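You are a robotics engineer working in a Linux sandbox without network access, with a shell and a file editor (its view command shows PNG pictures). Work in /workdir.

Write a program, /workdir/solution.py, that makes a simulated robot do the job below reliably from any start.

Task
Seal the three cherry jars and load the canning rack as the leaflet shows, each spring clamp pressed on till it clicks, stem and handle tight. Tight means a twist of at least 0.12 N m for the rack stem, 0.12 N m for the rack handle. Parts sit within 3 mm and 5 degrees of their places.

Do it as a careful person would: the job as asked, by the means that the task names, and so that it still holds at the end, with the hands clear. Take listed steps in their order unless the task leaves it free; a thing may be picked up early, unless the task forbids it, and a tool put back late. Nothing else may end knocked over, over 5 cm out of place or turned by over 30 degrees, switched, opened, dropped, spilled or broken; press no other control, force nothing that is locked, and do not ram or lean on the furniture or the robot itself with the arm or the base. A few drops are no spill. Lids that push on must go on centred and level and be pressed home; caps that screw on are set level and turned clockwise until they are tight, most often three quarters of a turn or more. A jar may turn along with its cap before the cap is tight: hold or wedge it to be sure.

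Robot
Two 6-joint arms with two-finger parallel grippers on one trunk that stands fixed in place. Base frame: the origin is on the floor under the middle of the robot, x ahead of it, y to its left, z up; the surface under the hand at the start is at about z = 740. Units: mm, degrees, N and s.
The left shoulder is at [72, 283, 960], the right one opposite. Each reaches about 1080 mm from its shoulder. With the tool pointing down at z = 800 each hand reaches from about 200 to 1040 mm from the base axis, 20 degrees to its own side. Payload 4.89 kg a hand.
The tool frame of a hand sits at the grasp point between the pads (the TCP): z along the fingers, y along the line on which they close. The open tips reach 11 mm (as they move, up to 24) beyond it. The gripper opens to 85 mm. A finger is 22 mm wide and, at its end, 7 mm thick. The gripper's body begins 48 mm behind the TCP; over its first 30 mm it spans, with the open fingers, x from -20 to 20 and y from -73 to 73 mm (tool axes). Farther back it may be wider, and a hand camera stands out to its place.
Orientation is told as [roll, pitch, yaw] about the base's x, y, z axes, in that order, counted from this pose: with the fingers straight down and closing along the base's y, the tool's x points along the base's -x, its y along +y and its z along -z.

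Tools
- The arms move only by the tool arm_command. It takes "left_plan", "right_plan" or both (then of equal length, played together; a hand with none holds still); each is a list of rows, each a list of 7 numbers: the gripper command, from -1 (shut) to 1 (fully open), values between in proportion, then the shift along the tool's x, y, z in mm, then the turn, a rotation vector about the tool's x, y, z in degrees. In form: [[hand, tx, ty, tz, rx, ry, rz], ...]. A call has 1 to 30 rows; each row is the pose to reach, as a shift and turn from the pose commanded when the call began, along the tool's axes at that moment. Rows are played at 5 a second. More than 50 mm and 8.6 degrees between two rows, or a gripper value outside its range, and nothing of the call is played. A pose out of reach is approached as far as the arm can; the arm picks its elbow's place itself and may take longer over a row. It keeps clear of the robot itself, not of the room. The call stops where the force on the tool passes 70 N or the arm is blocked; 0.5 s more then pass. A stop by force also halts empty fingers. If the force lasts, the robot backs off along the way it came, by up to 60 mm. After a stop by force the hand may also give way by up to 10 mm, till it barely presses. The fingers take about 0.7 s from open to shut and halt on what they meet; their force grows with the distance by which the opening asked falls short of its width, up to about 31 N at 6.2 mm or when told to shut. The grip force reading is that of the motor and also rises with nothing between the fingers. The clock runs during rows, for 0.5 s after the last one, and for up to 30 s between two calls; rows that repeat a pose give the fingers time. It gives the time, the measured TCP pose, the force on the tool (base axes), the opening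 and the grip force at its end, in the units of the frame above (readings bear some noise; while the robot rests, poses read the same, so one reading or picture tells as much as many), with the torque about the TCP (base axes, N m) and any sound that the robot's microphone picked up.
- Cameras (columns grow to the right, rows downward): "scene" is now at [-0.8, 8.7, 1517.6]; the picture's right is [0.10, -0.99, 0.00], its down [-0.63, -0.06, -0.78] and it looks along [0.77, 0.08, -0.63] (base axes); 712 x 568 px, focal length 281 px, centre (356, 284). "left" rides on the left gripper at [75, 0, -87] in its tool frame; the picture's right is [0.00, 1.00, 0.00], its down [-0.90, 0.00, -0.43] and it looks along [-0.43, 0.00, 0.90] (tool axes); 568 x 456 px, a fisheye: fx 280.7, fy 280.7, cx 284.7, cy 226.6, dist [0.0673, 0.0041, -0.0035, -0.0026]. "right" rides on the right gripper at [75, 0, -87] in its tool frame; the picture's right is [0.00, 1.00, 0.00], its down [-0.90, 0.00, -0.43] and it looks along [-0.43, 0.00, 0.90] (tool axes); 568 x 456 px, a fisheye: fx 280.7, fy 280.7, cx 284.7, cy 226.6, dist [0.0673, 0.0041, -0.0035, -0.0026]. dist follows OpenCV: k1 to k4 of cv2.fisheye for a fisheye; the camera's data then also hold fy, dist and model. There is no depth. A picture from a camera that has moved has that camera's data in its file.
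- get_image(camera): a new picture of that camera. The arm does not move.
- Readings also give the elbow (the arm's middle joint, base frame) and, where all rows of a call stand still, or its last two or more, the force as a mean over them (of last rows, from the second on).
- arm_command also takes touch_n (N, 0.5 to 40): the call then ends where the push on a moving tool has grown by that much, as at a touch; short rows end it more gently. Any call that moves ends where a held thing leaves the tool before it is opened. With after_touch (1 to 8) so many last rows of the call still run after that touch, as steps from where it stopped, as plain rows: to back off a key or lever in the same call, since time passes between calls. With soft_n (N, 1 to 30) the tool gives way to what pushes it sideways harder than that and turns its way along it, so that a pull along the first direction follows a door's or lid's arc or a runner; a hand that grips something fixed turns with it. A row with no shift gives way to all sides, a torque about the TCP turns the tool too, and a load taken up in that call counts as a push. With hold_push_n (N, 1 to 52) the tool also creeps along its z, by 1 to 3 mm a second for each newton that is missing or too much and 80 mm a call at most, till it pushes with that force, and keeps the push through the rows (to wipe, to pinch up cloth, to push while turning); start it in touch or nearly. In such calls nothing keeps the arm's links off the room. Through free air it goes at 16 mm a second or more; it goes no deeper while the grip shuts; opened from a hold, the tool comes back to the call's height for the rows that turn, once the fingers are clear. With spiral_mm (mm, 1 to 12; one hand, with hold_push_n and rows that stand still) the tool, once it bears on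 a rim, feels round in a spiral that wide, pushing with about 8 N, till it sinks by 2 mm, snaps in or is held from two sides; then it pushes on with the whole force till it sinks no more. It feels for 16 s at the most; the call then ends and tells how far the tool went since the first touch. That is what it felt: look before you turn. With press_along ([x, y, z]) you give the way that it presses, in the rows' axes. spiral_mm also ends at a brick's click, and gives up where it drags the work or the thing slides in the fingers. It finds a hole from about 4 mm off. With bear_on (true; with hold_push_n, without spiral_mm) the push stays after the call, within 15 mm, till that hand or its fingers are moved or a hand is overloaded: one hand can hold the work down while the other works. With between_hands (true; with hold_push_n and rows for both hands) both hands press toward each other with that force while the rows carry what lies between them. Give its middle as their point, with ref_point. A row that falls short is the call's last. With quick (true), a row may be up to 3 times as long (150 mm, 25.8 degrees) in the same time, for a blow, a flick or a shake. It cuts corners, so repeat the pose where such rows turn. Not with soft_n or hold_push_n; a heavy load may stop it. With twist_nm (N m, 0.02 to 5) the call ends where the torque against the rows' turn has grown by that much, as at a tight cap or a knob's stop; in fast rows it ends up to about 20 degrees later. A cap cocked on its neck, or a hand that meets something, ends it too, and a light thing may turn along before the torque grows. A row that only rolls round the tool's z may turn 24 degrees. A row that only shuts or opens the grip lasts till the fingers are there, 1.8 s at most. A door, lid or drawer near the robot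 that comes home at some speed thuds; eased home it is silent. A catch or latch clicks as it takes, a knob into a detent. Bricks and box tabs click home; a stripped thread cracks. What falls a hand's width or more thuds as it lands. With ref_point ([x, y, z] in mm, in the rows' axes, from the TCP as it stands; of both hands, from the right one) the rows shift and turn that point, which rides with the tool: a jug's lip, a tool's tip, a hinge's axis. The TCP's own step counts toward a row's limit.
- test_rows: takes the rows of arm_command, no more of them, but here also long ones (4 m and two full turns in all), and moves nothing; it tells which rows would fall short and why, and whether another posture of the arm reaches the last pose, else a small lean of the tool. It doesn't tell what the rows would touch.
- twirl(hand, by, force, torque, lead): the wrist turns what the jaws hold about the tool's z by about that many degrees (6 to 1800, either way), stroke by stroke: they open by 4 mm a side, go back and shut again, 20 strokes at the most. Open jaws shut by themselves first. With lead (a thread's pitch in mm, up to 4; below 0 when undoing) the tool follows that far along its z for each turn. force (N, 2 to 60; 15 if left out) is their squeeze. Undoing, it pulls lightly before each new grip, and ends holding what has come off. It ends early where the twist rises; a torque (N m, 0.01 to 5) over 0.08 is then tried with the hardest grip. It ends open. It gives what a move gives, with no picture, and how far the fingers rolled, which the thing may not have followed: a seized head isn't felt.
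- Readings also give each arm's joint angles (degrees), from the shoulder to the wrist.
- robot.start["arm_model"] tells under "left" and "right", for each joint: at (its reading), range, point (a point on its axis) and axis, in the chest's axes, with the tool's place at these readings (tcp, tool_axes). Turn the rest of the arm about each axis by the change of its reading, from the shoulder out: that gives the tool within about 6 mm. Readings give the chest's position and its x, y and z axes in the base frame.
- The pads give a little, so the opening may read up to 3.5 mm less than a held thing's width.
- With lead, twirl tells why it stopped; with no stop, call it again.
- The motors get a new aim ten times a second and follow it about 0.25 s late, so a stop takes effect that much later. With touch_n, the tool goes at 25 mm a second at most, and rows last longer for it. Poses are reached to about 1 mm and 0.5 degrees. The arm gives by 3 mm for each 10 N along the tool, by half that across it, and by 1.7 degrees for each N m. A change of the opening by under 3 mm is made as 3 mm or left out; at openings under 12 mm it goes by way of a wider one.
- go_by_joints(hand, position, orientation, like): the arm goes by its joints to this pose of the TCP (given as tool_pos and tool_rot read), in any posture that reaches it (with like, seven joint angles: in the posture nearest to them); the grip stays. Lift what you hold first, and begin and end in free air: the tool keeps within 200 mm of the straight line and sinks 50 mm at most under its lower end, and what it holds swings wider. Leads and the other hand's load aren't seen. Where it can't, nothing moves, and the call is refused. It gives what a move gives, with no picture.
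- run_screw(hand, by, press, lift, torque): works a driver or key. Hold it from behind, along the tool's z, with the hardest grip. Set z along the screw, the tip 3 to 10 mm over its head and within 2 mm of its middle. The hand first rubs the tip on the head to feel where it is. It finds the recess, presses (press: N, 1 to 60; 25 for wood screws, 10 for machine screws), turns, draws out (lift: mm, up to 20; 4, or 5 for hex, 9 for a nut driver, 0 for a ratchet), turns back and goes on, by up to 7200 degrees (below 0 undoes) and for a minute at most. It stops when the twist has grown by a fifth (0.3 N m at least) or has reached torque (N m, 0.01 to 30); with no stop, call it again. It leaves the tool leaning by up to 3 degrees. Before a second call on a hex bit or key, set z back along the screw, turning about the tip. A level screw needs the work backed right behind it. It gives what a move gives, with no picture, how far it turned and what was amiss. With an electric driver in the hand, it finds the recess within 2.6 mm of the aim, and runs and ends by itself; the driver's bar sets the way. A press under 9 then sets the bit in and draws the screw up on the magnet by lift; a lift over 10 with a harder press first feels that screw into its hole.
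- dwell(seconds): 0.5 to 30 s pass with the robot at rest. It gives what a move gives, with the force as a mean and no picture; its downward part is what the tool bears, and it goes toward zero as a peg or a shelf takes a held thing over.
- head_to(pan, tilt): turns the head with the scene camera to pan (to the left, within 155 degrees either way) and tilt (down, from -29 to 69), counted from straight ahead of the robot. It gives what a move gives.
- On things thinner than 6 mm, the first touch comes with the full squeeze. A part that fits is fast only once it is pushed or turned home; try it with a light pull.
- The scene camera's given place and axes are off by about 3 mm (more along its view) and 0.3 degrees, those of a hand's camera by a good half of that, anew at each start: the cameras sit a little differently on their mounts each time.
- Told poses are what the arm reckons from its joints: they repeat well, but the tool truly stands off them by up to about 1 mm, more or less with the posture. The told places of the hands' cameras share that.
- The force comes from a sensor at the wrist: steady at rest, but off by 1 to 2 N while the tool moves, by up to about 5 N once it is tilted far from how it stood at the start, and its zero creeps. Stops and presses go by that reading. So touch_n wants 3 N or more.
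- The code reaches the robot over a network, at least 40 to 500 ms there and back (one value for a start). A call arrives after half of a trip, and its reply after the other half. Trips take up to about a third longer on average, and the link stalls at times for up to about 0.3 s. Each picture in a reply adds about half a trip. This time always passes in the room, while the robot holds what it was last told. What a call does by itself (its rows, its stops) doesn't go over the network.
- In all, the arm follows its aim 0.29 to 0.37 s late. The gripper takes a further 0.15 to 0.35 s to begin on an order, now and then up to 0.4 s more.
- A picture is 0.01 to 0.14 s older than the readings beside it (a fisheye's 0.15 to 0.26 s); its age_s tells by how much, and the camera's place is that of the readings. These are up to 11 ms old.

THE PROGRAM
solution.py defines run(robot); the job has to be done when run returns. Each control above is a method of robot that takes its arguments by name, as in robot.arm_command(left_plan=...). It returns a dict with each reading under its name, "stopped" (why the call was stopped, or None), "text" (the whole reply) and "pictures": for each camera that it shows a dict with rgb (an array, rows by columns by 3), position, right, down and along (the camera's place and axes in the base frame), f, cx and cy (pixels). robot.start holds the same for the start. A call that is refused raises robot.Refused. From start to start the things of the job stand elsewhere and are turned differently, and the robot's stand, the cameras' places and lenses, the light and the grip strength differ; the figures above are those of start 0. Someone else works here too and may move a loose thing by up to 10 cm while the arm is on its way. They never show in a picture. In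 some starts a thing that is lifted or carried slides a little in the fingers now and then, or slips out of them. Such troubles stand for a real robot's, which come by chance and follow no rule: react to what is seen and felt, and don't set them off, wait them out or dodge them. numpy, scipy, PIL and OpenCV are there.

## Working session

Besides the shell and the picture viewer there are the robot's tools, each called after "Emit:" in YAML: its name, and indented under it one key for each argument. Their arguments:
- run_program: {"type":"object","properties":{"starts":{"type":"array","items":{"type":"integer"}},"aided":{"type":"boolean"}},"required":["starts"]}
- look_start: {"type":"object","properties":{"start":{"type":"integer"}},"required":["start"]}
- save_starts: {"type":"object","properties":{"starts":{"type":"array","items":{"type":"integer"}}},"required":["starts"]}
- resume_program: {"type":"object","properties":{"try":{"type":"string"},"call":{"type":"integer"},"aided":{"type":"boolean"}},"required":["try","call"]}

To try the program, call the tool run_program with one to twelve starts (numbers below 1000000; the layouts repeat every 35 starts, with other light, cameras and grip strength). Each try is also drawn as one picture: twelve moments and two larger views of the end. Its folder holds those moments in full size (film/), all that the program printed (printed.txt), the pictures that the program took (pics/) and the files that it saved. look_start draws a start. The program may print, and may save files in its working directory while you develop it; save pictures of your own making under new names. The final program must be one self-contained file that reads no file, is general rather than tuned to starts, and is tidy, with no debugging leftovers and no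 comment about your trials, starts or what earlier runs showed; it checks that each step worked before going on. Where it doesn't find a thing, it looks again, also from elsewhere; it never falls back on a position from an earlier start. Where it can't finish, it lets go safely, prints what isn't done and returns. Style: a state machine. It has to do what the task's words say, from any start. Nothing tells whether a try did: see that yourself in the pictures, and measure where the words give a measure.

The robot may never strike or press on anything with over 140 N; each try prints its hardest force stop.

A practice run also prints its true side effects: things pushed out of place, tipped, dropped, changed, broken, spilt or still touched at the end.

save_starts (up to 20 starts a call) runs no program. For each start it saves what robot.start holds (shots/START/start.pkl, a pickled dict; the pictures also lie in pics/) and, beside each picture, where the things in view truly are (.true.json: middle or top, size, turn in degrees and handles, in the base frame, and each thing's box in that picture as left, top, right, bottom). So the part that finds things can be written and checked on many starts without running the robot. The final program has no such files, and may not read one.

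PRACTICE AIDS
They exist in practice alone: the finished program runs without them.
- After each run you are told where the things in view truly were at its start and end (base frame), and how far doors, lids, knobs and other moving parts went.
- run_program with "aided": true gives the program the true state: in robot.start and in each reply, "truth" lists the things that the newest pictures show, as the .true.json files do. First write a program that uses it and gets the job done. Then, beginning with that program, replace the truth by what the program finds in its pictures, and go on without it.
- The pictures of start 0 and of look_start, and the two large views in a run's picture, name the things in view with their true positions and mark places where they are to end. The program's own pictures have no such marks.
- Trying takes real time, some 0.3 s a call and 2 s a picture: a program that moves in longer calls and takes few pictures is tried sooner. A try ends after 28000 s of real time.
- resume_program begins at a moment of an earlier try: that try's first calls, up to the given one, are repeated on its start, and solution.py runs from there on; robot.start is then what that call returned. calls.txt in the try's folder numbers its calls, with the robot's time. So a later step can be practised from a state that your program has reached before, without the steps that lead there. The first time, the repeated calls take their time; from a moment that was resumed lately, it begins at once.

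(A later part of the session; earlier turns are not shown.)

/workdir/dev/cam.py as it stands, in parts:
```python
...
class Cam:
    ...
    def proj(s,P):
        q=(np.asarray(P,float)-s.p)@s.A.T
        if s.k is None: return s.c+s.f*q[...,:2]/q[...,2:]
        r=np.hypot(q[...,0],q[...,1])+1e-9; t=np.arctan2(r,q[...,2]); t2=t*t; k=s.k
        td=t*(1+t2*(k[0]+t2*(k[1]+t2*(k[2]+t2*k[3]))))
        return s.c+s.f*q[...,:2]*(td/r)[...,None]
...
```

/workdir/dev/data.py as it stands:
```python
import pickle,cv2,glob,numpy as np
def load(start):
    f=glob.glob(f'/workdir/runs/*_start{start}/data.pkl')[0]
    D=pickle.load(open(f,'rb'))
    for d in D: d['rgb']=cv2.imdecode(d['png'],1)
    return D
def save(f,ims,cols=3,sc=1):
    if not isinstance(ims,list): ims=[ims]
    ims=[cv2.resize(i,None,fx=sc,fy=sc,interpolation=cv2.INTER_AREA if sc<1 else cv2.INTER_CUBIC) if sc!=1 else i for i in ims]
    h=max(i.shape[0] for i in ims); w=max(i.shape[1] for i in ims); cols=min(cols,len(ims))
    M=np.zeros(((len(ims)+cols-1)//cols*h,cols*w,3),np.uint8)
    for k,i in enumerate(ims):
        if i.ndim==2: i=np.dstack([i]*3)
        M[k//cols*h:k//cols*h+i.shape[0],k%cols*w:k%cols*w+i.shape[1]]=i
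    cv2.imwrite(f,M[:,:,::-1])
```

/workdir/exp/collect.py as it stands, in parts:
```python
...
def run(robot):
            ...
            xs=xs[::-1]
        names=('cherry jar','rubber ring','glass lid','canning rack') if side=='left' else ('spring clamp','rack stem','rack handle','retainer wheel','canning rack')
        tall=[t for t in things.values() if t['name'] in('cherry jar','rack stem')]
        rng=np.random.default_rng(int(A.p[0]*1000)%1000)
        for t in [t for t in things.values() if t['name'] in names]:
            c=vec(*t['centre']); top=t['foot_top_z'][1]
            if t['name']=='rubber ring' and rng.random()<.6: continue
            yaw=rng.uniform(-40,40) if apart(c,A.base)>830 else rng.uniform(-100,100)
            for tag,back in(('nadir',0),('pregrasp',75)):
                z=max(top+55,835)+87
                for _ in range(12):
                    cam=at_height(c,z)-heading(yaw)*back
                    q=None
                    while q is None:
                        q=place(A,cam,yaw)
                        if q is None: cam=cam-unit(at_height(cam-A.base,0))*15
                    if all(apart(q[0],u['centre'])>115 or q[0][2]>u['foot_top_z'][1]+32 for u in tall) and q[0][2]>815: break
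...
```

View /workdir/v/a.png

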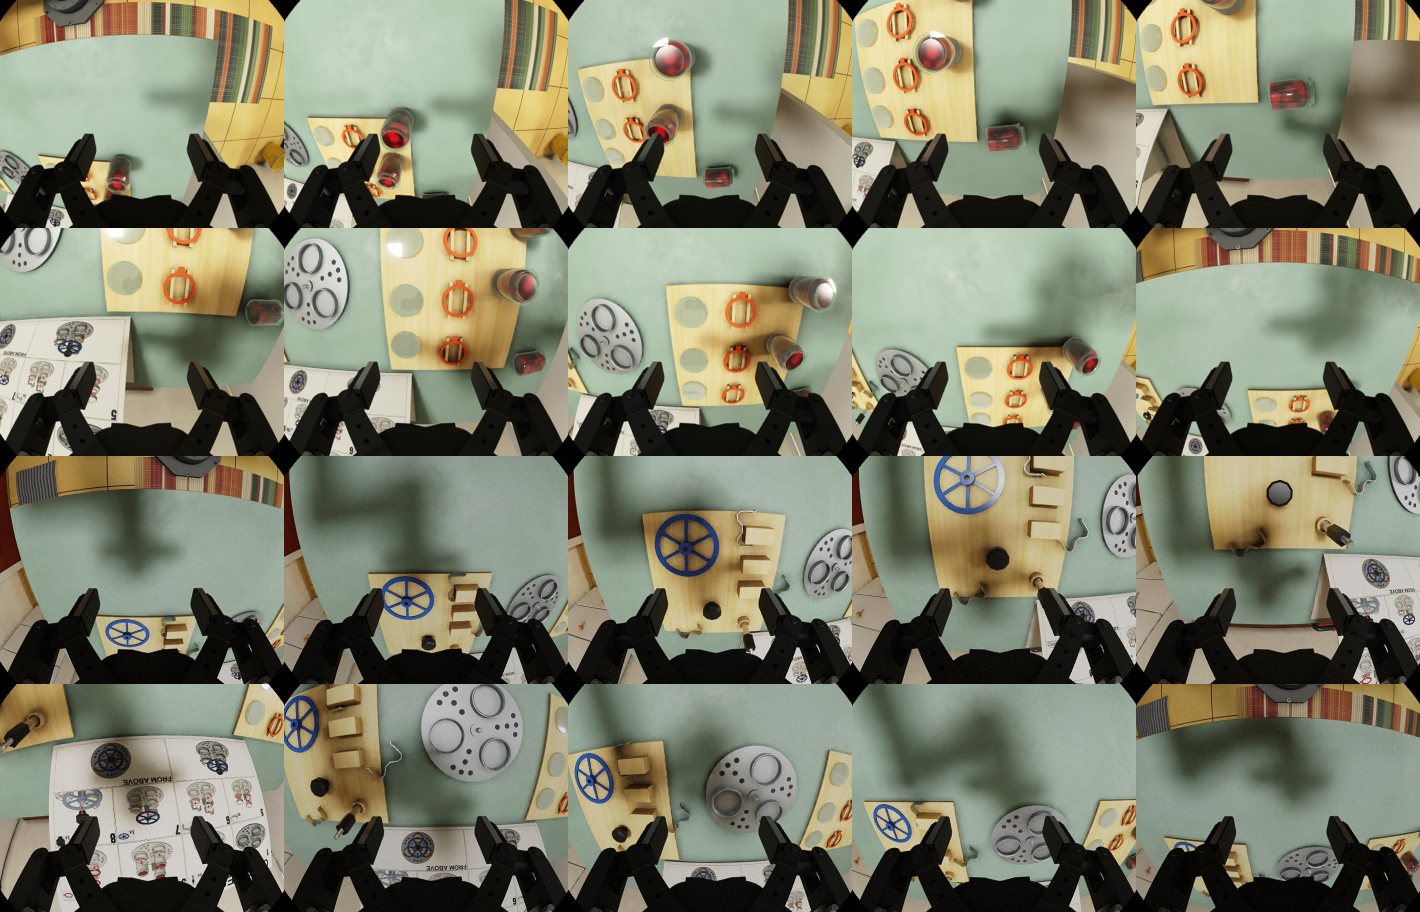

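Emit:
run_program:
  starts: [37,39,42,43,45,50,52,54,55,56,57,63]
  aided: true

```text
start 37: the program ran to its end; ended at 194 s after 144 calls; force stops 0; side effects: none; picture: runs/020_start37/film.png
truly, at the start (base frame, mm): canning rack middle [834.0, -64.0, 752.0], turned -98.0 degrees; cherry jar middle [737.0, 145.0, 785.0], turned 176.0 degrees; rubber ring middle [721.0, 255.0, 757.0], turned -180.0 degrees; glass lid middle [596.0, 302.0, 745.0], turned -84.0 degrees; cherry jar middle [822.0, 377.0, 785.0], turned -90.0 degrees; rubber ring middle [821.0, 255.0, 757.0], turned -180.0 degrees; glass lid middle [825.0, 167.0, 753.0], turned -90.0 degrees; cherry jar middle [989.0, 365.0, 782.0], turned -40.0 degrees; rubber ring middle [921.0, 255.0, 757.0], turned -180.0 degrees; glass lid middle [925.0, 114.0, 751.0], turned 170.0 degrees; retainer wheel middle [701.0, -388.0, 754.0], turned -96.0 degrees; spring clamp middle [756.0, -258.0, 755.0], turned -106.0 degrees; spring clamp middle [840.0, -354.0, 755.0], turned 160.0 degrees; spring clamp middle [979.0, -350.0, 754.0], turned -138.0 degrees; rack stem middle [925.0, -260.0, 802.0], turned -90.0 degrees; rack handle middle [932.0, -457.0, 764.0], turned -5.0 degrees
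truly, at the end (base frame, mm): canning rack middle [834.0, -64.0, 752.0], turned -98.0 degrees; cherry jar middle [737.0, 145.0, 785.0], turned 176.0 degrees; rubber ring middle [721.0, 255.0, 757.0], turned -180.0 degrees; glass lid middle [596.0, 302.0, 745.0], turned -84.0 degrees; cherry jar middle [822.0, 377.0, 785.0], turned -90.0 degrees; rubber ring middle [821.0, 255.0, 757.0], turned -180.0 degrees; glass lid middle [825.0, 167.0, 753.0], turned -90.0 degrees; cherry jar middle [989.0, 365.0, 782.0], turned -40.0 degrees; rubber ring middle [921.0, 255.0, 757.0], turned -180.0 degrees; glass lid middle [925.0, 114.0, 751.0], turned 170.0 degrees; retainer wheel middle [701.0, -388.0, 754.0], turned -96.0 degrees; spring clamp middle [756.0, -258.0, 755.0], turned -106.0 degrees; spring clamp middle [840.0, -354.0, 755.0], turned 160.0 degrees; spring clamp middle [979.0, -350.0, 754.0], turned -138.0 degrees; rack stem middle [925.0, -260.0, 802.0], turned -90.0 degrees; rack handle middle [932.0, -457.0, 764.0], turned -5.0 degrees
48 pictures

start 39: the program ran to its end; ended at 204 s after 158 calls; force stops 0; side effects: none; picture: runs/020_start39/film.png
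truly, at the start (base frame, mm): canning rack middle [826.0, 13.0, 752.0], turned 11.0 degrees; cherry jar middle [531.0, 371.0, 777.0], turned 87.0 degrees; rubber ring middle [721.0, 305.0, 757.0], turned 180.0 degrees; glass lid middle [734.0, 187.0, 753.0], turned -37.0 degrees; cherry jar middle [806.0, 416.0, 785.0], turned 27.0 degrees; rubber ring middle [821.0, 305.0, 757.0], turned 180.0 degrees; glass lid middle [828.0, 183.0, 753.0], turned -27.0 degrees; cherry jar middle [925.0, 390.0, 785.0], turned -90.0 degrees; rubber ring middle [921.0, 305.0, 757.0], turned 180.0 degrees; glass lid middle [925.0, 217.0, 753.0], turned -90.0 degrees; retainer wheel middle [754.0, -329.0, 754.0], turned 89.0 degrees; spring clamp middle [697.0, -176.0, 755.0], turned -159.0 degrees; spring clamp middle [770.0, -210.0, 768.0], turned -90.0 degrees; spring clamp middle [982.0, -320.0, 752.0], turned 92.0 degrees; rack stem middle [925.0, -210.0, 802.0], turned -90.0 degrees; rack handle middle [955.0, -431.0, 757.0], turned -159.0 degrees
truly, at the end (base frame, mm): canning rack middle [826.0, 13.0, 752.0], turned 11.0 degrees; cherry jar middle [531.0, 371.0, 777.0], turned 87.0 degrees; rubber ring middle [721.0, 305.0, 757.0], turned 180.0 degrees; glass lid middle [734.0, 187.0, 753.0], turned -37.0 degrees; cherry jar middle [806.0, 416.0, 785.0], turned 27.0 degrees; rubber ring middle [821.0, 305.0, 757.0], turned 180.0 degrees; glass lid middle [828.0, 183.0, 753.0], turned -27.0 degrees; cherry jar middle [870.0, 393.0, 785.0], turned -88.0 degrees; rubber ring middle [921.0, 305.0, 757.0], turned 180.0 degrees; glass lid middle [925.0, 217.0, 753.0], turned -90.0 degrees; retainer wheel middle [754.0, -329.0, 754.0], turned 89.0 degrees; spring clamp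 middle [697.0, -176.0, 755.0], turned -159.0 degrees; spring clamp middle [770.0, -210.0, 768.0], turned -90.0 degrees; spring clamp middle [982.0, -320.0, 752.0], turned 92.0 degrees; rack stem middle [925.0, -210.0, 802.0], turned -90.0 degrees; rack handle middle [955.0, -431.0, 757.0], turned -159.0 degrees
52 pictures

start 42: the program ran to its end; ended at 246 s after 160 calls; force stops 0; side effects: none; picture: runs/020_start42/film.png
truly, at the start (base frame, mm): canning rack middle [776.0, 59.0, 752.0], turned 81.0 degrees; cherry jar middle [691.0, 468.0, 785.0], turned 115.0 degrees; rubber ring middle [721.0, 355.0, 757.0], turned 180.0 degrees; glass lid middle [730.0, 238.0, 753.0], turned -141.0 degrees; cherry jar middle [791.0, 468.0, 785.0], turned 25.0 degrees; rubber ring middle [821.0, 355.0, 757.0], turned 180.0 degrees; glass lid middle [820.0, 230.0, 753.0], turned 160.0 degrees; cherry jar middle [892.0, 429.0, 785.0], turned -94.0 degrees; rubber ring middle [921.0, 355.0, 757.0], turned 180.0 degrees; glass lid middle [921.0, 220.0, 752.0], turned 167.0 degrees; retainer wheel middle [701.0, -328.0, 754.0], turned -130.0 degrees; spring clamp middle [698.0, -93.0, 755.0], turned 19.0 degrees; spring clamp middle [867.0, -195.0, 755.0], turned 81.0 degrees; spring clamp middle [884.0, -103.0, 755.0], turned 34.0 degrees; rack stem middle [916.0, -158.0, 802.0], turned -98.0 degrees; rack handle middle [931.0, -301.0, 764.0], turned -145.0 degrees
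truly, at the end (base frame, mm): canning rack middle [726.0, 99.0, 752.0], turned 81.0 degrees; cherry jar middle [691.0, 468.0, 785.0], turned 115.0 degrees; rubber ring middle [721.0, 355.0, 757.0], turned 180.0 degrees; glass lid middle [730.0, 238.0, 753.0], turned -141.0 degrees; cherry jar middle [791.0, 468.0, 785.0], turned 25.0 degrees; rubber ring middle [821.0, 355.0, 757.0], turned 180.0 degrees; glass lid middle [820.0, 230.0, 753.0], turned 160.0 degrees; cherry jar middle [892.0, 429.0, 785.0], turned -94.0 degrees; rubber ring middle [921.0, 355.0, 757.0], turned 180.0 degrees; glass lid middle [921.0, 220.0, 752.0], turned 167.0 degrees; retainer wheel middle [701.0, -328.0, 754.0], turned -130.0 degrees; spring clamp middle [698.0, -93.0, 755.0], turned 19.0 degrees; spring clamp middle [867.0, -195.0, 755.0], turned 81.0 degrees; spring clamp middle [884.0, -103.0, 755.0], turned 34.0 degrees; rack stem middle [916.0, -158.0, 802.0], turned -98.0 degrees; rack handle middle [931.0, -301.0, 764.0], turned -145.0 degrees
54 pictures

start 43: the program ran to its end; ended at 172 s after 147 calls; force stops 0; side effects: none; picture: runs/020_start43/film.png
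truly, at the start (base frame, mm): canning rack middle [822.0, 42.0, 752.0], turned 77.0 degrees; cherry jar middle [597.0, 390.0, 777.0], turned -46.0 degrees; rubber ring middle [721.0, 355.0, 757.0], turned 180.0 degrees; glass lid middle [623.0, 477.0, 745.0], turned -96.0 degrees; cherry jar middle [789.0, 443.0, 785.0], turned 78.0 degrees; rubber ring middle [821.0, 355.0, 757.0], turned 180.0 degrees; glass lid middle [810.0, 215.0, 751.0], turned -144.0 degrees; cherry jar middle [964.0, 469.0, 785.0], turned -112.0 degrees; rubber ring middle [921.0, 355.0, 757.0], turned 180.0 degrees; glass lid middle [933.0, 228.0, 753.0], turned 119.0 degrees; retainer wheel middle [700.0, -330.0, 754.0], turned 97.0 degrees; spring clamp middle [714.0, -128.0, 755.0], turned 146.0 degrees; spring clamp middle [856.0, -349.0, 755.0], turned -104.0 degrees; spring clamp middle [863.0, -235.0, 755.0], turned 96.0 degrees; rack stem middle [925.0, -160.0, 802.0], turned -90.0 degrees; rack handle middle [883.0, -107.0, 764.0], turned -167.0 degrees
truly, at the end (base frame, mm): canning rack middle [822.0, 42.0, 752.0], turned 77.0 degrees; cherry jar middle [597.0, 390.0, 777.0], turned -46.0 degrees; rubber ring middle [721.0, 355.0, 757.0], turned 180.0 degrees; glass lid middle [623.0, 477.0, 745.0], turned -96.0 degrees; cherry jar middle [789.0, 443.0, 785.0], turned 78.0 degrees; rubber ring middle [821.0, 355.0, 757.0], turned 180.0 degrees; glass lid middle [810.0, 215.0, 751.0], turned -144.0 degrees; cherry jar middle [964.0, 469.0, 785.0], turned -112.0 degrees; rubber ring middle [921.0, 355.0, 757.0], turned 180.0 degrees; glass lid middle [933.0, 228.0, 753.0], turned 119.0 degrees; retainer wheel middle [700.0, -330.0, 754.0], turned 97.0 degrees; spring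 clamp middle [714.0, -128.0, 755.0], turned 146.0 degrees; spring clamp middle [856.0, -349.0, 755.0], turned -104.0 degrees; spring clamp middle [863.0, -235.0, 755.0], turned 96.0 degrees; rack stem middle [925.0, -160.0, 802.0], turned -90.0 degrees; rack handle middle [883.0, -107.0, 764.0], turned -167.0 degrees
50 pictures

start 45: the program ran to its end; ended at 167 s after 139 calls; force stops 0; side effects: none; picture: runs/020_start45/film.png
truly, at the start (base frame, mm): canning rack middle [785.0, -1.0, 752.0], turned -60.0 degrees; cherry jar middle [597.0, 362.0, 777.0], turned 123.0 degrees; rubber ring middle [721.0, 305.0, 757.0], turned 180.0 degrees; glass lid middle [725.0, 217.0, 753.0], turned -90.0 degrees; cherry jar middle [807.0, 497.0, 767.0], turned -3.0 degrees; rubber ring middle [821.0, 305.0, 757.0], turned 180.0 degrees; glass lid middle [825.0, 217.0, 753.0], turned -90.0 degrees; cherry jar middle [893.0, 495.0, 767.0], turned 10.0 degrees; rubber ring middle [921.0, 305.0, 757.0], turned 180.0 degrees; glass lid middle [925.0, 217.0, 753.0], turned -90.0 degrees; retainer wheel middle [732.0, -392.0, 754.0], turned -81.0 degrees; spring clamp middle [706.0, -207.0, 768.0], turned 86.0 degrees; spring clamp middle [858.0, -211.0, 755.0], turned 92.0 degrees; spring clamp middle [919.0, -387.0, 755.0], turned -27.0 degrees; rack stem middle [925.0, -210.0, 802.0], turned -90.0 degrees; rack handle middle [870.0, -293.0, 764.0], turned 70.0 degrees
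truly, at the end (base frame, mm): canning rack middle [785.0, -1.0, 752.0], turned -60.0 degrees; cherry jar middle [597.0, 362.0, 777.0], turned 123.0 degrees; rubber ring middle [721.0, 305.0, 757.0], turned 180.0 degrees; cherry jar middle [807.0, 497.0, 767.0], turned -3.0 degrees; rubber ring middle [821.0, 305.0, 757.0], turned 180.0 degrees; glass lid middle [825.0, 217.0, 753.0], turned -90.0 degrees; cherry jar middle [893.0, 495.0, 767.0], turned 10.0 degrees; rubber ring middle [921.0, 305.0, 757.0], turned 180.0 degrees; glass lid middle [925.0, 217.0, 753.0], turned -90.0 degrees; retainer wheel middle [732.0, -392.0, 754.0], turned -81.0 degrees; spring clamp middle [706.0, -207.0, 768.0], turned 86.0 degrees; spring clamp middle [858.0, -211.0, 755.0], turned 92.0 degrees; spring clamp middle [919.0, -387.0, 755.0], turned -27.0 degrees; rack stem middle [925.0, -210.0, 802.0], turned -90.0 degrees; rack handle middle [870.0, -293.0, 764.0], turned 70.0 degrees; rack parts board middle [825.0, -285.0, 757.0], turned -90.0 degrees
48 pictures

start 50: the program ran to its end; ended at 195 s after 156 calls; force stops 0; side effects: none; picture: runs/020_start50/film.png
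truly, at the start (base frame, mm): canning rack middle [816.0, 164.0, 752.0], turned -92.0 degrees; cherry jar middle [558.0, 513.0, 777.0], turned -66.0 degrees; rubber ring middle [671.0, 455.0, 757.0], turned 180.0 degrees; glass lid middle [691.0, 323.0, 753.0], turned -26.0 degrees; cherry jar middle [815.0, 558.0, 785.0], turned 90.0 degrees; rubber ring middle [771.0, 455.0, 757.0], turned 180.0 degrees; glass lid middle [775.0, 367.0, 753.0], turned -90.0 degrees; cherry jar middle [902.0, 543.0, 785.0], turned -99.0 degrees; rubber ring middle [871.0, 455.0, 757.0], turned 180.0 degrees; glass lid middle [875.0, 367.0, 753.0], turned -90.0 degrees; retainer wheel middle [697.0, -248.0, 754.0], turned -58.0 degrees; spring clamp middle [685.0, 2.0, 753.0], turned 180.0 degrees; spring clamp middle [818.0, -31.0, 755.0], turned 69.0 degrees; spring clamp middle [773.0, -117.0, 755.0], turned 32.0 degrees; rack stem middle [875.0, -60.0, 802.0], turned -90.0 degrees; rack handle middle [842.0, -215.0, 764.0], turned 135.0 degrees
truly, at the end (base frame, mm): canning rack middle [816.0, 164.0, 752.0], turned -92.0 degrees; cherry jar middle [558.0, 513.0, 777.0], turned -66.0 degrees; rubber ring middle [671.0, 455.0, 757.0], turned 180.0 degrees; glass lid middle [691.0, 323.0, 753.0], turned -26.0 degrees; cherry jar middle [815.0, 558.0, 785.0], turned 90.0 degrees; rubber ring middle [771.0, 455.0, 757.0], turned 180.0 degrees; glass lid middle [775.0, 367.0, 753.0], turned -90.0 degrees; cherry jar middle [902.0, 543.0, 785.0], turned -99.0 degrees; rubber ring middle [871.0, 455.0, 757.0], turned 180.0 degrees; glass lid middle [875.0, 367.0, 753.0], turned -90.0 degrees; retainer wheel middle [697.0, -248.0, 754.0], turned -58.0 degrees; spring clamp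 middle [685.0, 2.0, 753.0], turned 180.0 degrees; spring clamp middle [818.0, -31.0, 755.0], turned 69.0 degrees; spring clamp middle [773.0, -117.0, 755.0], turned 32.0 degrees; rack stem middle [875.0, -60.0, 802.0], turned -90.0 degrees; rack handle middle [842.0, -215.0, 764.0], turned 135.0 degrees
52 pictures

start 52: the program ran to its end; ended at 159 s after 150 calls; force stops 0; side effects: none; picture: runs/020_start52/film.png
truly, at the start (base frame, mm): canning rack middle [738.0, 173.0, 752.0], turned -158.0 degrees; cherry jar middle [658.0, 575.0, 785.0], turned -91.0 degrees; rubber ring middle [671.0, 455.0, 757.0], turned 180.0 degrees; glass lid middle [501.0, 505.0, 745.0], turned 170.0 degrees; cherry jar middle [775.0, 540.0, 785.0], turned -90.0 degrees; rubber ring middle [771.0, 455.0, 757.0], turned 180.0 degrees; glass lid middle [772.0, 377.0, 753.0], turned 108.0 degrees; cherry jar middle [986.0, 567.0, 767.0], turned -92.0 degrees; rubber ring middle [871.0, 455.0, 757.0], turned 180.0 degrees; glass lid middle [885.0, 377.0, 753.0], turned -14.0 degrees; retainer wheel middle [659.0, -232.0, 754.0], turned -27.0 degrees; spring clamp middle [671.0, -19.0, 755.0], turned 146.0 degrees; spring clamp middle [811.0, -69.0, 755.0], turned -96.0 degrees; spring clamp middle [929.0, -133.0, 753.0], turned 91.0 degrees; rack stem middle [875.0, -60.0, 802.0], turned -90.0 degrees; rack handle middle [828.0, -195.0, 764.0], turned 109.0 degrees
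truly, at the end (base frame, mm): canning rack middle [738.0, 173.0, 752.0], turned -158.0 degrees; cherry jar middle [658.0, 575.0, 785.0], turned -91.0 degrees; rubber ring middle [671.0, 455.0, 757.0], turned 180.0 degrees; glass lid middle [501.0, 505.0, 745.0], turned 170.0 degrees; cherry jar middle [775.0, 540.0, 785.0], turned -90.0 degrees; rubber ring middle [771.0, 455.0, 757.0], turned 180.0 degrees; glass lid middle [772.0, 377.0, 753.0], turned 108.0 degrees; cherry jar middle [986.0, 567.0, 767.0], turned -92.0 degrees; rubber ring middle [871.0, 455.0, 757.0], turned 180.0 degrees; glass lid middle [885.0, 377.0, 753.0], turned -14.0 degrees; retainer wheel middle [659.0, -232.0, 754.0], turned -27.0 degrees; spring clamp middle [671.0, -19.0, 755.0], turned 146.0 degrees; spring clamp middle [811.0, -69.0, 755.0], turned -96.0 degrees; spring clamp middle [929.0, -133.0, 753.0], turned 91.0 degrees; rack stem middle [875.0, -60.0, 802.0], turned -90.0 degrees; rack handle middle [828.0, -195.0, 764.0], turned 109.0 degrees
50 pictures

start 54: the program ran to its end; ended at 160 s after 136 calls; force stops 0; side effects: none; picture: runs/020_start54/film.png
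truly, at the start (base frame, mm): canning rack middle [806.0, 57.0, 752.0], turned -94.0 degrees; cherry jar middle [653.0, 437.0, 781.0], turned -7.0 degrees; rubber ring middle [721.0, 355.0, 757.0], turned 180.0 degrees; glass lid middle [725.0, 267.0, 753.0], turned -90.0 degrees; cherry jar middle [831.0, 460.0, 785.0], turned 75.0 degrees; rubber ring middle [821.0, 355.0, 757.0], turned 180.0 degrees; glass lid middle [822.0, 245.0, 753.0], turned -173.0 degrees; cherry jar middle [949.0, 446.0, 785.0], turned 158.0 degrees; rubber ring middle [921.0, 355.0, 757.0], turned 180.0 degrees; glass lid middle [916.0, 217.0, 752.0], turned -6.0 degrees; retainer wheel middle [731.0, -303.0, 754.0], turned -45.0 degrees; spring clamp middle [732.0, -98.0, 753.0], turned 117.0 degrees; spring clamp middle [819.0, -187.0, 755.0], turned -38.0 degrees; spring clamp middle [826.0, -128.0, 755.0], turned 164.0 degrees; rack stem middle [925.0, -160.0, 802.0], turned -90.0 degrees; rack handle middle [1052.0, -362.0, 756.0], turned -109.0 degrees
truly, at the end (base frame, mm): canning rack middle [806.0, 57.0, 752.0], turned -94.0 degrees; cherry jar middle [653.0, 437.0, 781.0], turned -7.0 degrees; rubber ring middle [721.0, 355.0, 757.0], turned 180.0 degrees; glass lid middle [725.0, 267.0, 753.0], turned -90.0 degrees; cherry jar middle [831.0, 460.0, 785.0], turned 75.0 degrees; rubber ring middle [821.0, 355.0, 757.0], turned 180.0 degrees; glass lid middle [822.0, 245.0, 753.0], turned -173.0 degrees; cherry jar middle [949.0, 446.0, 785.0], turned 158.0 degrees; rubber ring middle [921.0, 355.0, 757.0], turned 180.0 degrees; glass lid middle [916.0, 217.0, 752.0], turned -6.0 degrees; retainer wheel middle [731.0, -303.0, 754.0], turned -45.0 degrees; spring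 clamp middle [732.0, -98.0, 753.0], turned 117.0 degrees; spring clamp middle [819.0, -187.0, 755.0], turned -38.0 degrees; spring clamp middle [826.0, -128.0, 755.0], turned 164.0 degrees; rack stem middle [925.0, -160.0, 802.0], turned -90.0 degrees; rack handle middle [1052.0, -362.0, 756.0], turned -109.0 degrees
48 pictures

start 55: the program ran to its end; ended at 224 s after 148 calls; force stops 0; side effects: none; picture: runs/020_start55/film.png
truly, at the start (base frame, mm): canning rack middle [770.0, 143.0, 752.0], turned -113.0 degrees; cherry jar middle [634.0, 539.0, 785.0], turned 127.0 degrees; rubber ring middle [665.0, 455.0, 757.0], turned 179.0 degrees; glass lid middle [668.0, 367.0, 753.0], turned -91.0 degrees; cherry jar middle [742.0, 549.0, 785.0], turned 0.0 degrees; rubber ring middle [765.0, 453.0, 757.0], turned 179.0 degrees; glass lid middle [749.0, 331.0, 753.0], turned -174.0 degrees; cherry jar middle [896.0, 597.0, 782.0], turned -132.0 degrees; rubber ring middle [865.0, 451.0, 757.0], turned 179.0 degrees; glass lid middle [834.0, 333.0, 753.0], turned -39.0 degrees; retainer wheel middle [694.0, -251.0, 754.0], turned 107.0 degrees; spring clamp middle [650.0, -82.0, 768.0], turned 110.0 degrees; spring clamp middle [759.0, -116.0, 755.0], turned 7.0 degrees; spring clamp middle [865.0, -132.0, 755.0], turned 63.0 degrees; rack stem middle [875.0, -60.0, 802.0], turned -90.0 degrees; rack handle middle [823.0, -62.0, 764.0], turned -3.0 degrees
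truly, at the end (base frame, mm): canning rack middle [770.0, 143.0, 752.0], turned -113.0 degrees; cherry jar middle [634.0, 539.0, 785.0], turned 127.0 degrees; rubber ring middle [665.0, 455.0, 757.0], turned 179.0 degrees; glass lid middle [668.0, 367.0, 753.0], turned -91.0 degrees; cherry jar middle [742.0, 549.0, 785.0], turned 0.0 degrees; rubber ring middle [765.0, 453.0, 757.0], turned 179.0 degrees; glass lid middle [749.0, 331.0, 753.0], turned -174.0 degrees; cherry jar middle [896.0, 597.0, 782.0], turned -132.0 degrees; rubber ring middle [865.0, 451.0, 757.0], turned 179.0 degrees; glass lid middle [834.0, 333.0, 753.0], turned -39.0 degrees; retainer wheel middle [694.0, -251.0, 754.0], turned 107.0 degrees; spring clamp middle [650.0, -82.0, 768.0], turned 110.0 degrees; spring clamp middle [759.0, -116.0, 755.0], turned 7.0 degrees; spring clamp middle [865.0, -132.0, 755.0], turned 63.0 degrees; rack stem middle [875.0, -60.0, 802.0], turned -90.0 degrees; rack handle middle [823.0, -62.0, 764.0], turned -3.0 degrees
50 pictures

start 56: the program ran to its end; ended at 151 s after 138 calls; force stops 0; side effects: none; picture: runs/020_start56/film.png
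truly, at the start (base frame, mm): canning rack middle [799.0, -38.0, 752.0], turned 101.0 degrees; cherry jar middle [594.0, 377.0, 777.0], turned -103.0 degrees; rubber ring middle [721.0, 255.0, 757.0], turned 180.0 degrees; glass lid middle [736.0, 126.0, 753.0], turned -4.0 degrees; cherry jar middle [834.0, 364.0, 785.0], turned -31.0 degrees; rubber ring middle [821.0, 255.0, 757.0], turned 180.0 degrees; glass lid middle [834.0, 126.0, 753.0], turned 22.0 degrees; cherry jar middle [1035.0, 356.0, 767.0], turned 92.0 degrees; rubber ring middle [921.0, 255.0, 757.0], turned 180.0 degrees; glass lid middle [925.0, 167.0, 753.0], turned -90.0 degrees; retainer wheel middle [730.0, -452.0, 754.0], turned 162.0 degrees; spring clamp middle [659.0, -310.0, 751.0], turned -143.0 degrees; spring clamp middle [981.0, -300.0, 751.0], turned 58.0 degrees; spring clamp middle [872.0, -294.0, 755.0], turned 53.0 degrees; rack stem middle [925.0, -260.0, 802.0], turned -90.0 degrees; rack handle middle [868.0, -392.0, 764.0], turned 103.0 degrees
truly, at the end (base frame, mm): canning rack middle [799.0, -38.0, 752.0], turned 101.0 degrees; cherry jar middle [594.0, 377.0, 777.0], turned -103.0 degrees; rubber ring middle [721.0, 255.0, 757.0], turned 180.0 degrees; cherry jar middle [834.0, 364.0, 785.0], turned -31.0 degrees; rubber ring middle [821.0, 255.0, 757.0], turned 180.0 degrees; cherry jar middle [1035.0, 356.0, 767.0], turned 92.0 degrees; rubber ring middle [921.0, 255.0, 757.0], turned 180.0 degrees; glass lid middle [925.0, 167.0, 753.0], turned -90.0 degrees; retainer wheel middle [730.0, -452.0, 754.0], turned 162.0 degrees; spring clamp middle [659.0, -310.0, 751.0], turned -143.0 degrees; spring clamp middle [981.0, -300.0, 751.0], turned 58.0 degrees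; spring clamp middle [872.0, -294.0, 755.0], turned 53.0 degrees; rack stem middle [925.0, -260.0, 802.0], turned -90.0 degrees; rack handle middle [868.0, -392.0, 764.0], turned 103.0 degrees; rack parts board middle [825.0, -335.0, 757.0], turned -90.0 degrees; canning leaflet middle [1080.0, -40.0, 873.0], turned -90.0 degrees
48 pictures

start 57: the program ran to its end; ended at 169 s after 154 calls; force stops 0; side effects: none; picture: runs/020_start57/film.png
truly, at the start (base frame, mm): canning rack middle [720.0, 134.0, 752.0], turned 81.0 degrees; cherry jar middle [459.0, 480.0, 777.0], turned -44.0 degrees; rubber ring middle [671.0, 455.0, 757.0], turned 180.0 degrees; glass lid middle [560.0, 547.0, 745.0], turned -73.0 degrees; cherry jar middle [776.0, 574.0, 785.0], turned 75.0 degrees; rubber ring middle [771.0, 455.0, 757.0], turned 180.0 degrees; glass lid middle [793.0, 317.0, 752.0], turned -27.0 degrees; cherry jar middle [914.0, 579.0, 785.0], turned -53.0 degrees; rubber ring middle [871.0, 455.0, 757.0], turned 180.0 degrees; glass lid middle [875.0, 367.0, 753.0], turned -90.0 degrees; retainer wheel middle [685.0, -218.0, 754.0], turned 171.0 degrees; spring clamp middle [682.0, -11.0, 755.0], turned 149.0 degrees; spring clamp middle [853.0, -133.0, 755.0], turned 167.0 degrees; spring clamp middle [781.0, -122.0, 755.0], turned -100.0 degrees; rack stem middle [875.0, -60.0, 802.0], turned -90.0 degrees; rack handle middle [784.0, -280.0, 757.0], turned -87.0 degrees
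truly, at the end (base frame, mm): canning rack middle [720.0, 134.0, 752.0], turned 81.0 degrees; cherry jar middle [459.0, 480.0, 777.0], turned -44.0 degrees; rubber ring middle [671.0, 455.0, 757.0], turned 180.0 degrees; glass lid middle [560.0, 547.0, 745.0], turned -73.0 degrees; cherry jar middle [776.0, 574.0, 785.0], turned 75.0 degrees; rubber ring middle [771.0, 455.0, 757.0], turned 180.0 degrees; glass lid middle [793.0, 317.0, 752.0], turned -27.0 degrees; cherry jar middle [914.0, 579.0, 785.0], turned -53.0 degrees; rubber ring middle [871.0, 455.0, 757.0], turned 180.0 degrees; glass lid middle [875.0, 367.0, 753.0], turned -90.0 degrees; retainer wheel middle [685.0, -218.0, 754.0], turned 171.0 degrees; spring clamp middle [682.0, -11.0, 755.0], turned 149.0 degrees; spring clamp middle [853.0, -133.0, 755.0], turned 167.0 degrees; spring clamp middle [781.0, -122.0, 755.0], turned -100.0 degrees; rack stem middle [875.0, -60.0, 802.0], turned -90.0 degrees; rack handle middle [784.0, -280.0, 757.0], turned -87.0 degrees
52 pictures

start 63: the program ran to its end; ended at 213 s after 143 calls; force stops 0; side effects: none; picture: runs/020_start63/film.png
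truly, at the start (base frame, mm): canning rack middle [800.0, 79.0, 752.0], turned -90.0 degrees; cherry jar middle [655.0, 460.0, 781.0], turned -130.0 degrees; rubber ring middle [721.0, 355.0, 757.0], turned 180.0 degrees; glass lid middle [725.0, 267.0, 753.0], turned -90.0 degrees; cherry jar middle [851.0, 502.0, 781.0], turned 126.0 degrees; rubber ring middle [821.0, 355.0, 757.0], turned 180.0 degrees; glass lid middle [800.0, 240.0, 753.0], turned -93.0 degrees; cherry jar middle [990.0, 448.0, 782.0], turned 152.0 degrees; rubber ring middle [921.0, 355.0, 757.0], turned 180.0 degrees; glass lid middle [925.0, 267.0, 753.0], turned -90.0 degrees; retainer wheel middle [734.0, -308.0, 754.0], turned 68.0 degrees; spring clamp middle [704.0, -104.0, 752.0], turned -175.0 degrees; spring clamp middle [820.0, -206.0, 755.0], turned 150.0 degrees; spring clamp middle [927.0, -240.0, 755.0], turned 54.0 degrees; rack stem middle [925.0, -160.0, 802.0], turned -90.0 degrees; rack handle middle [930.0, -333.0, 764.0], turned -30.0 degrees
truly, at the end (base frame, mm): canning rack middle [800.0, 79.0, 752.0], turned -90.0 degrees; cherry jar middle [648.0, 529.0, 777.0], turned 23.0 degrees; rubber ring middle [721.0, 355.0, 757.0], turned 180.0 degrees; glass lid middle [725.0, 267.0, 753.0], turned -90.0 degrees; cherry jar middle [851.0, 502.0, 781.0], turned 126.0 degrees; rubber ring middle [821.0, 355.0, 757.0], turned 180.0 degrees; glass lid middle [800.0, 240.0, 753.0], turned -93.0 degrees; cherry jar middle [990.0, 448.0, 782.0], turned 152.0 degrees; rubber ring middle [921.0, 355.0, 757.0], turned 180.0 degrees; glass lid middle [925.0, 267.0, 753.0], turned -90.0 degrees; retainer wheel middle [734.0, -308.0, 754.0], turned 68.0 degrees; spring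 clamp middle [704.0, -104.0, 752.0], turned -175.0 degrees; spring clamp middle [820.0, -206.0, 755.0], turned 150.0 degrees; spring clamp middle [927.0, -240.0, 755.0], turned 54.0 degrees; rack stem middle [925.0, -160.0, 802.0], turned -90.0 degrees; rack handle middle [930.0, -333.0, 764.0], turned -30.0 degrees
50 pictures
```

```bash
cd /workdir
cat > dev/crops.py <<'E'
import sys
from data import *
from cam import Cam
STARTS=[35,36,37,39,42,43,45,50,52,54,55,56,57,63]
def crops(name,half,size,starts=STARTS,pred=lambda t:True,tags=('nadir','pregrasp')):
    out=[]
    for s in starts:
        for d in load(s):
            if d['tag']!='survey' and d['tag'][1]==name and d['tag'][0] in tags:
                T=[t for t in d['truth'] if t['name']==name and np.hypot(*(np.array(t['centre'])-d['tag'][2])[:2])<5]
                if T and not pred(T[0]): continue
                c=Cam(d); P=np.array(d['tag'][2]); uv=c.proj(P); h=half*c.f/np.linalg.norm(P-c.p)
                M=np.array([[2*h/size,0,uv[0]-h],[0,2*h/size,uv[1]-h]])
                im=cv2.warpAffine(d['rgb'],M,(size,size),flags=cv2.INTER_CUBIC|cv2.WARP_INVERSE_MAP)
                cv2.putText(im,'%d t%s'%(s,T[0]['tilt'] if T else '?'),(2,11),0,.4,(255,0,255),1); out.append(im)
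    return out
if __name__=='__main__':
    save('../v/a.png',crops(sys.argv[1],float(sys.argv[2]),int(sys.argv[3]))[int(sys.argv[5]):int(sys.argv[6])],int(sys.argv[4]))
E
cd dev; python3 crops.py 'cherry jar' 55 170 10 6 66
```

```text
(no output)
```

View /workdir/v/a.png

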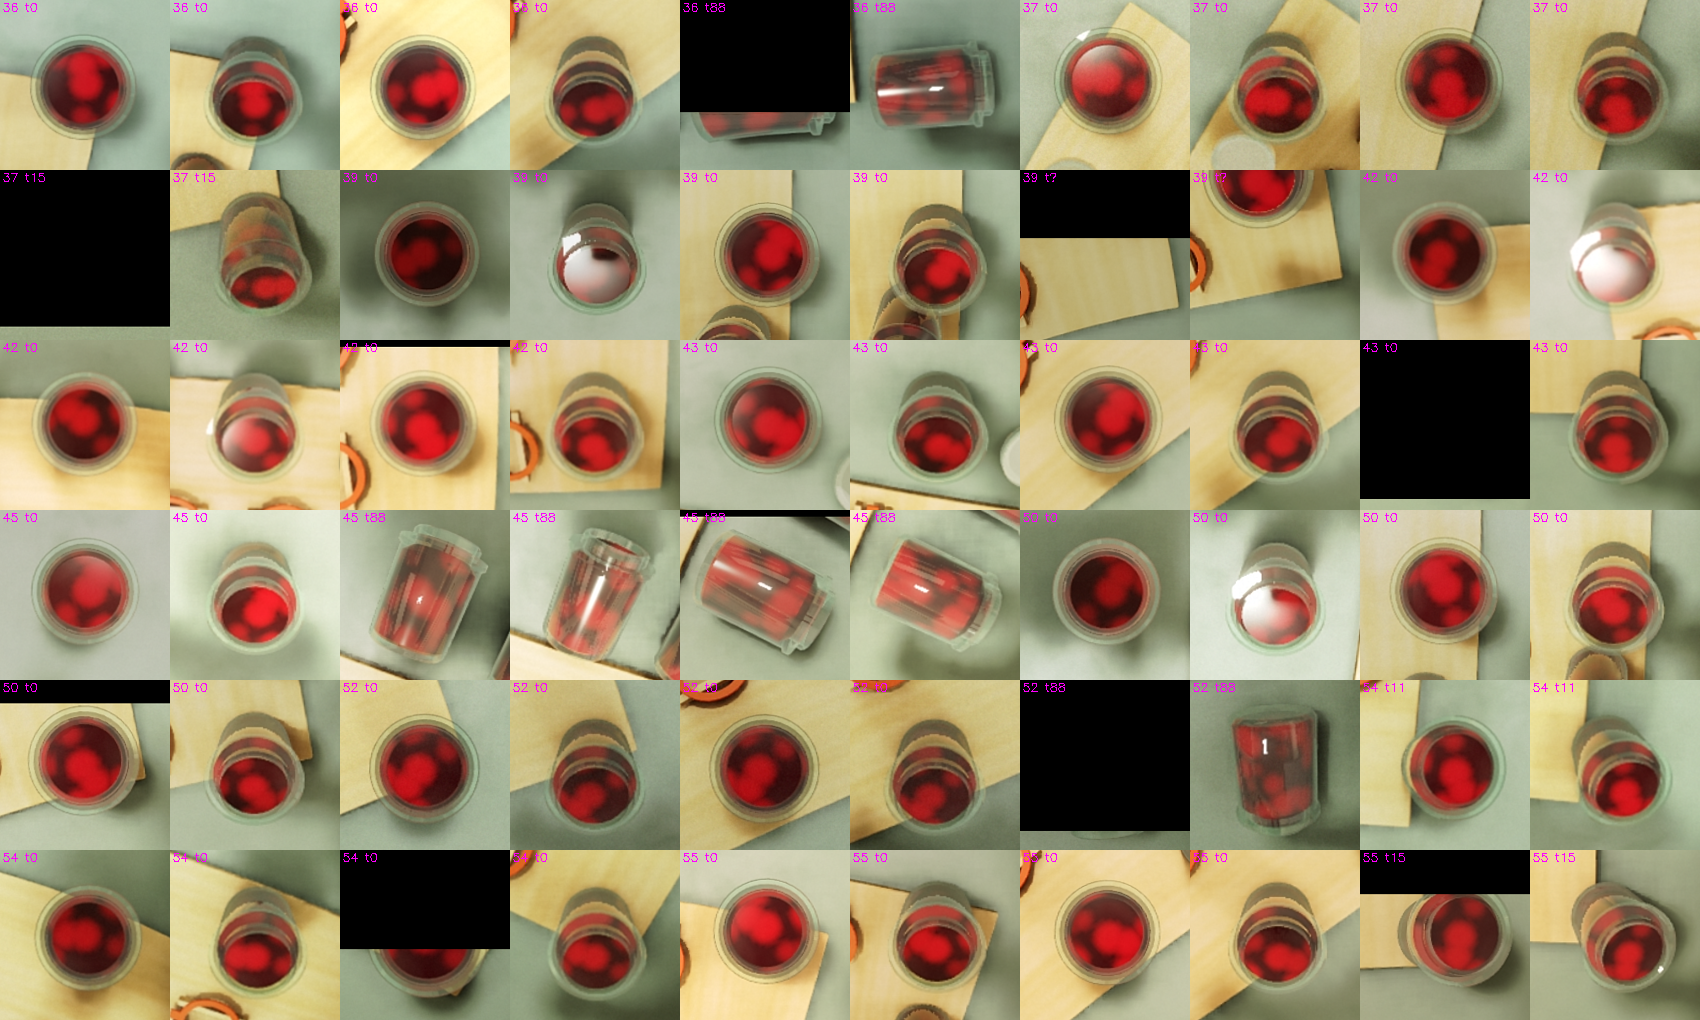

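```bash
cd /workdir/dev; python3 - <<'E'
from crops import *
ok=lambda L:[i for i in L if (i.max(2)==0).mean()<.3]
save('../v/a.png',ok(crops('spring clamp',48,170))[:60],10)
save('../v/b.png',ok(crops('glass lid',42,140,pred=lambda t:t['tilt']>3 or t['centre'][2]<750))[:24]+ok(crops('glass lid',42,140,pred=lambda t:t['tilt']<3))[::3][:12]+ok(crops('rack handle',34,140))[:24]+ok(crops('rack stem',70,140))[:12],12)
E
```

```text
(no output)
```

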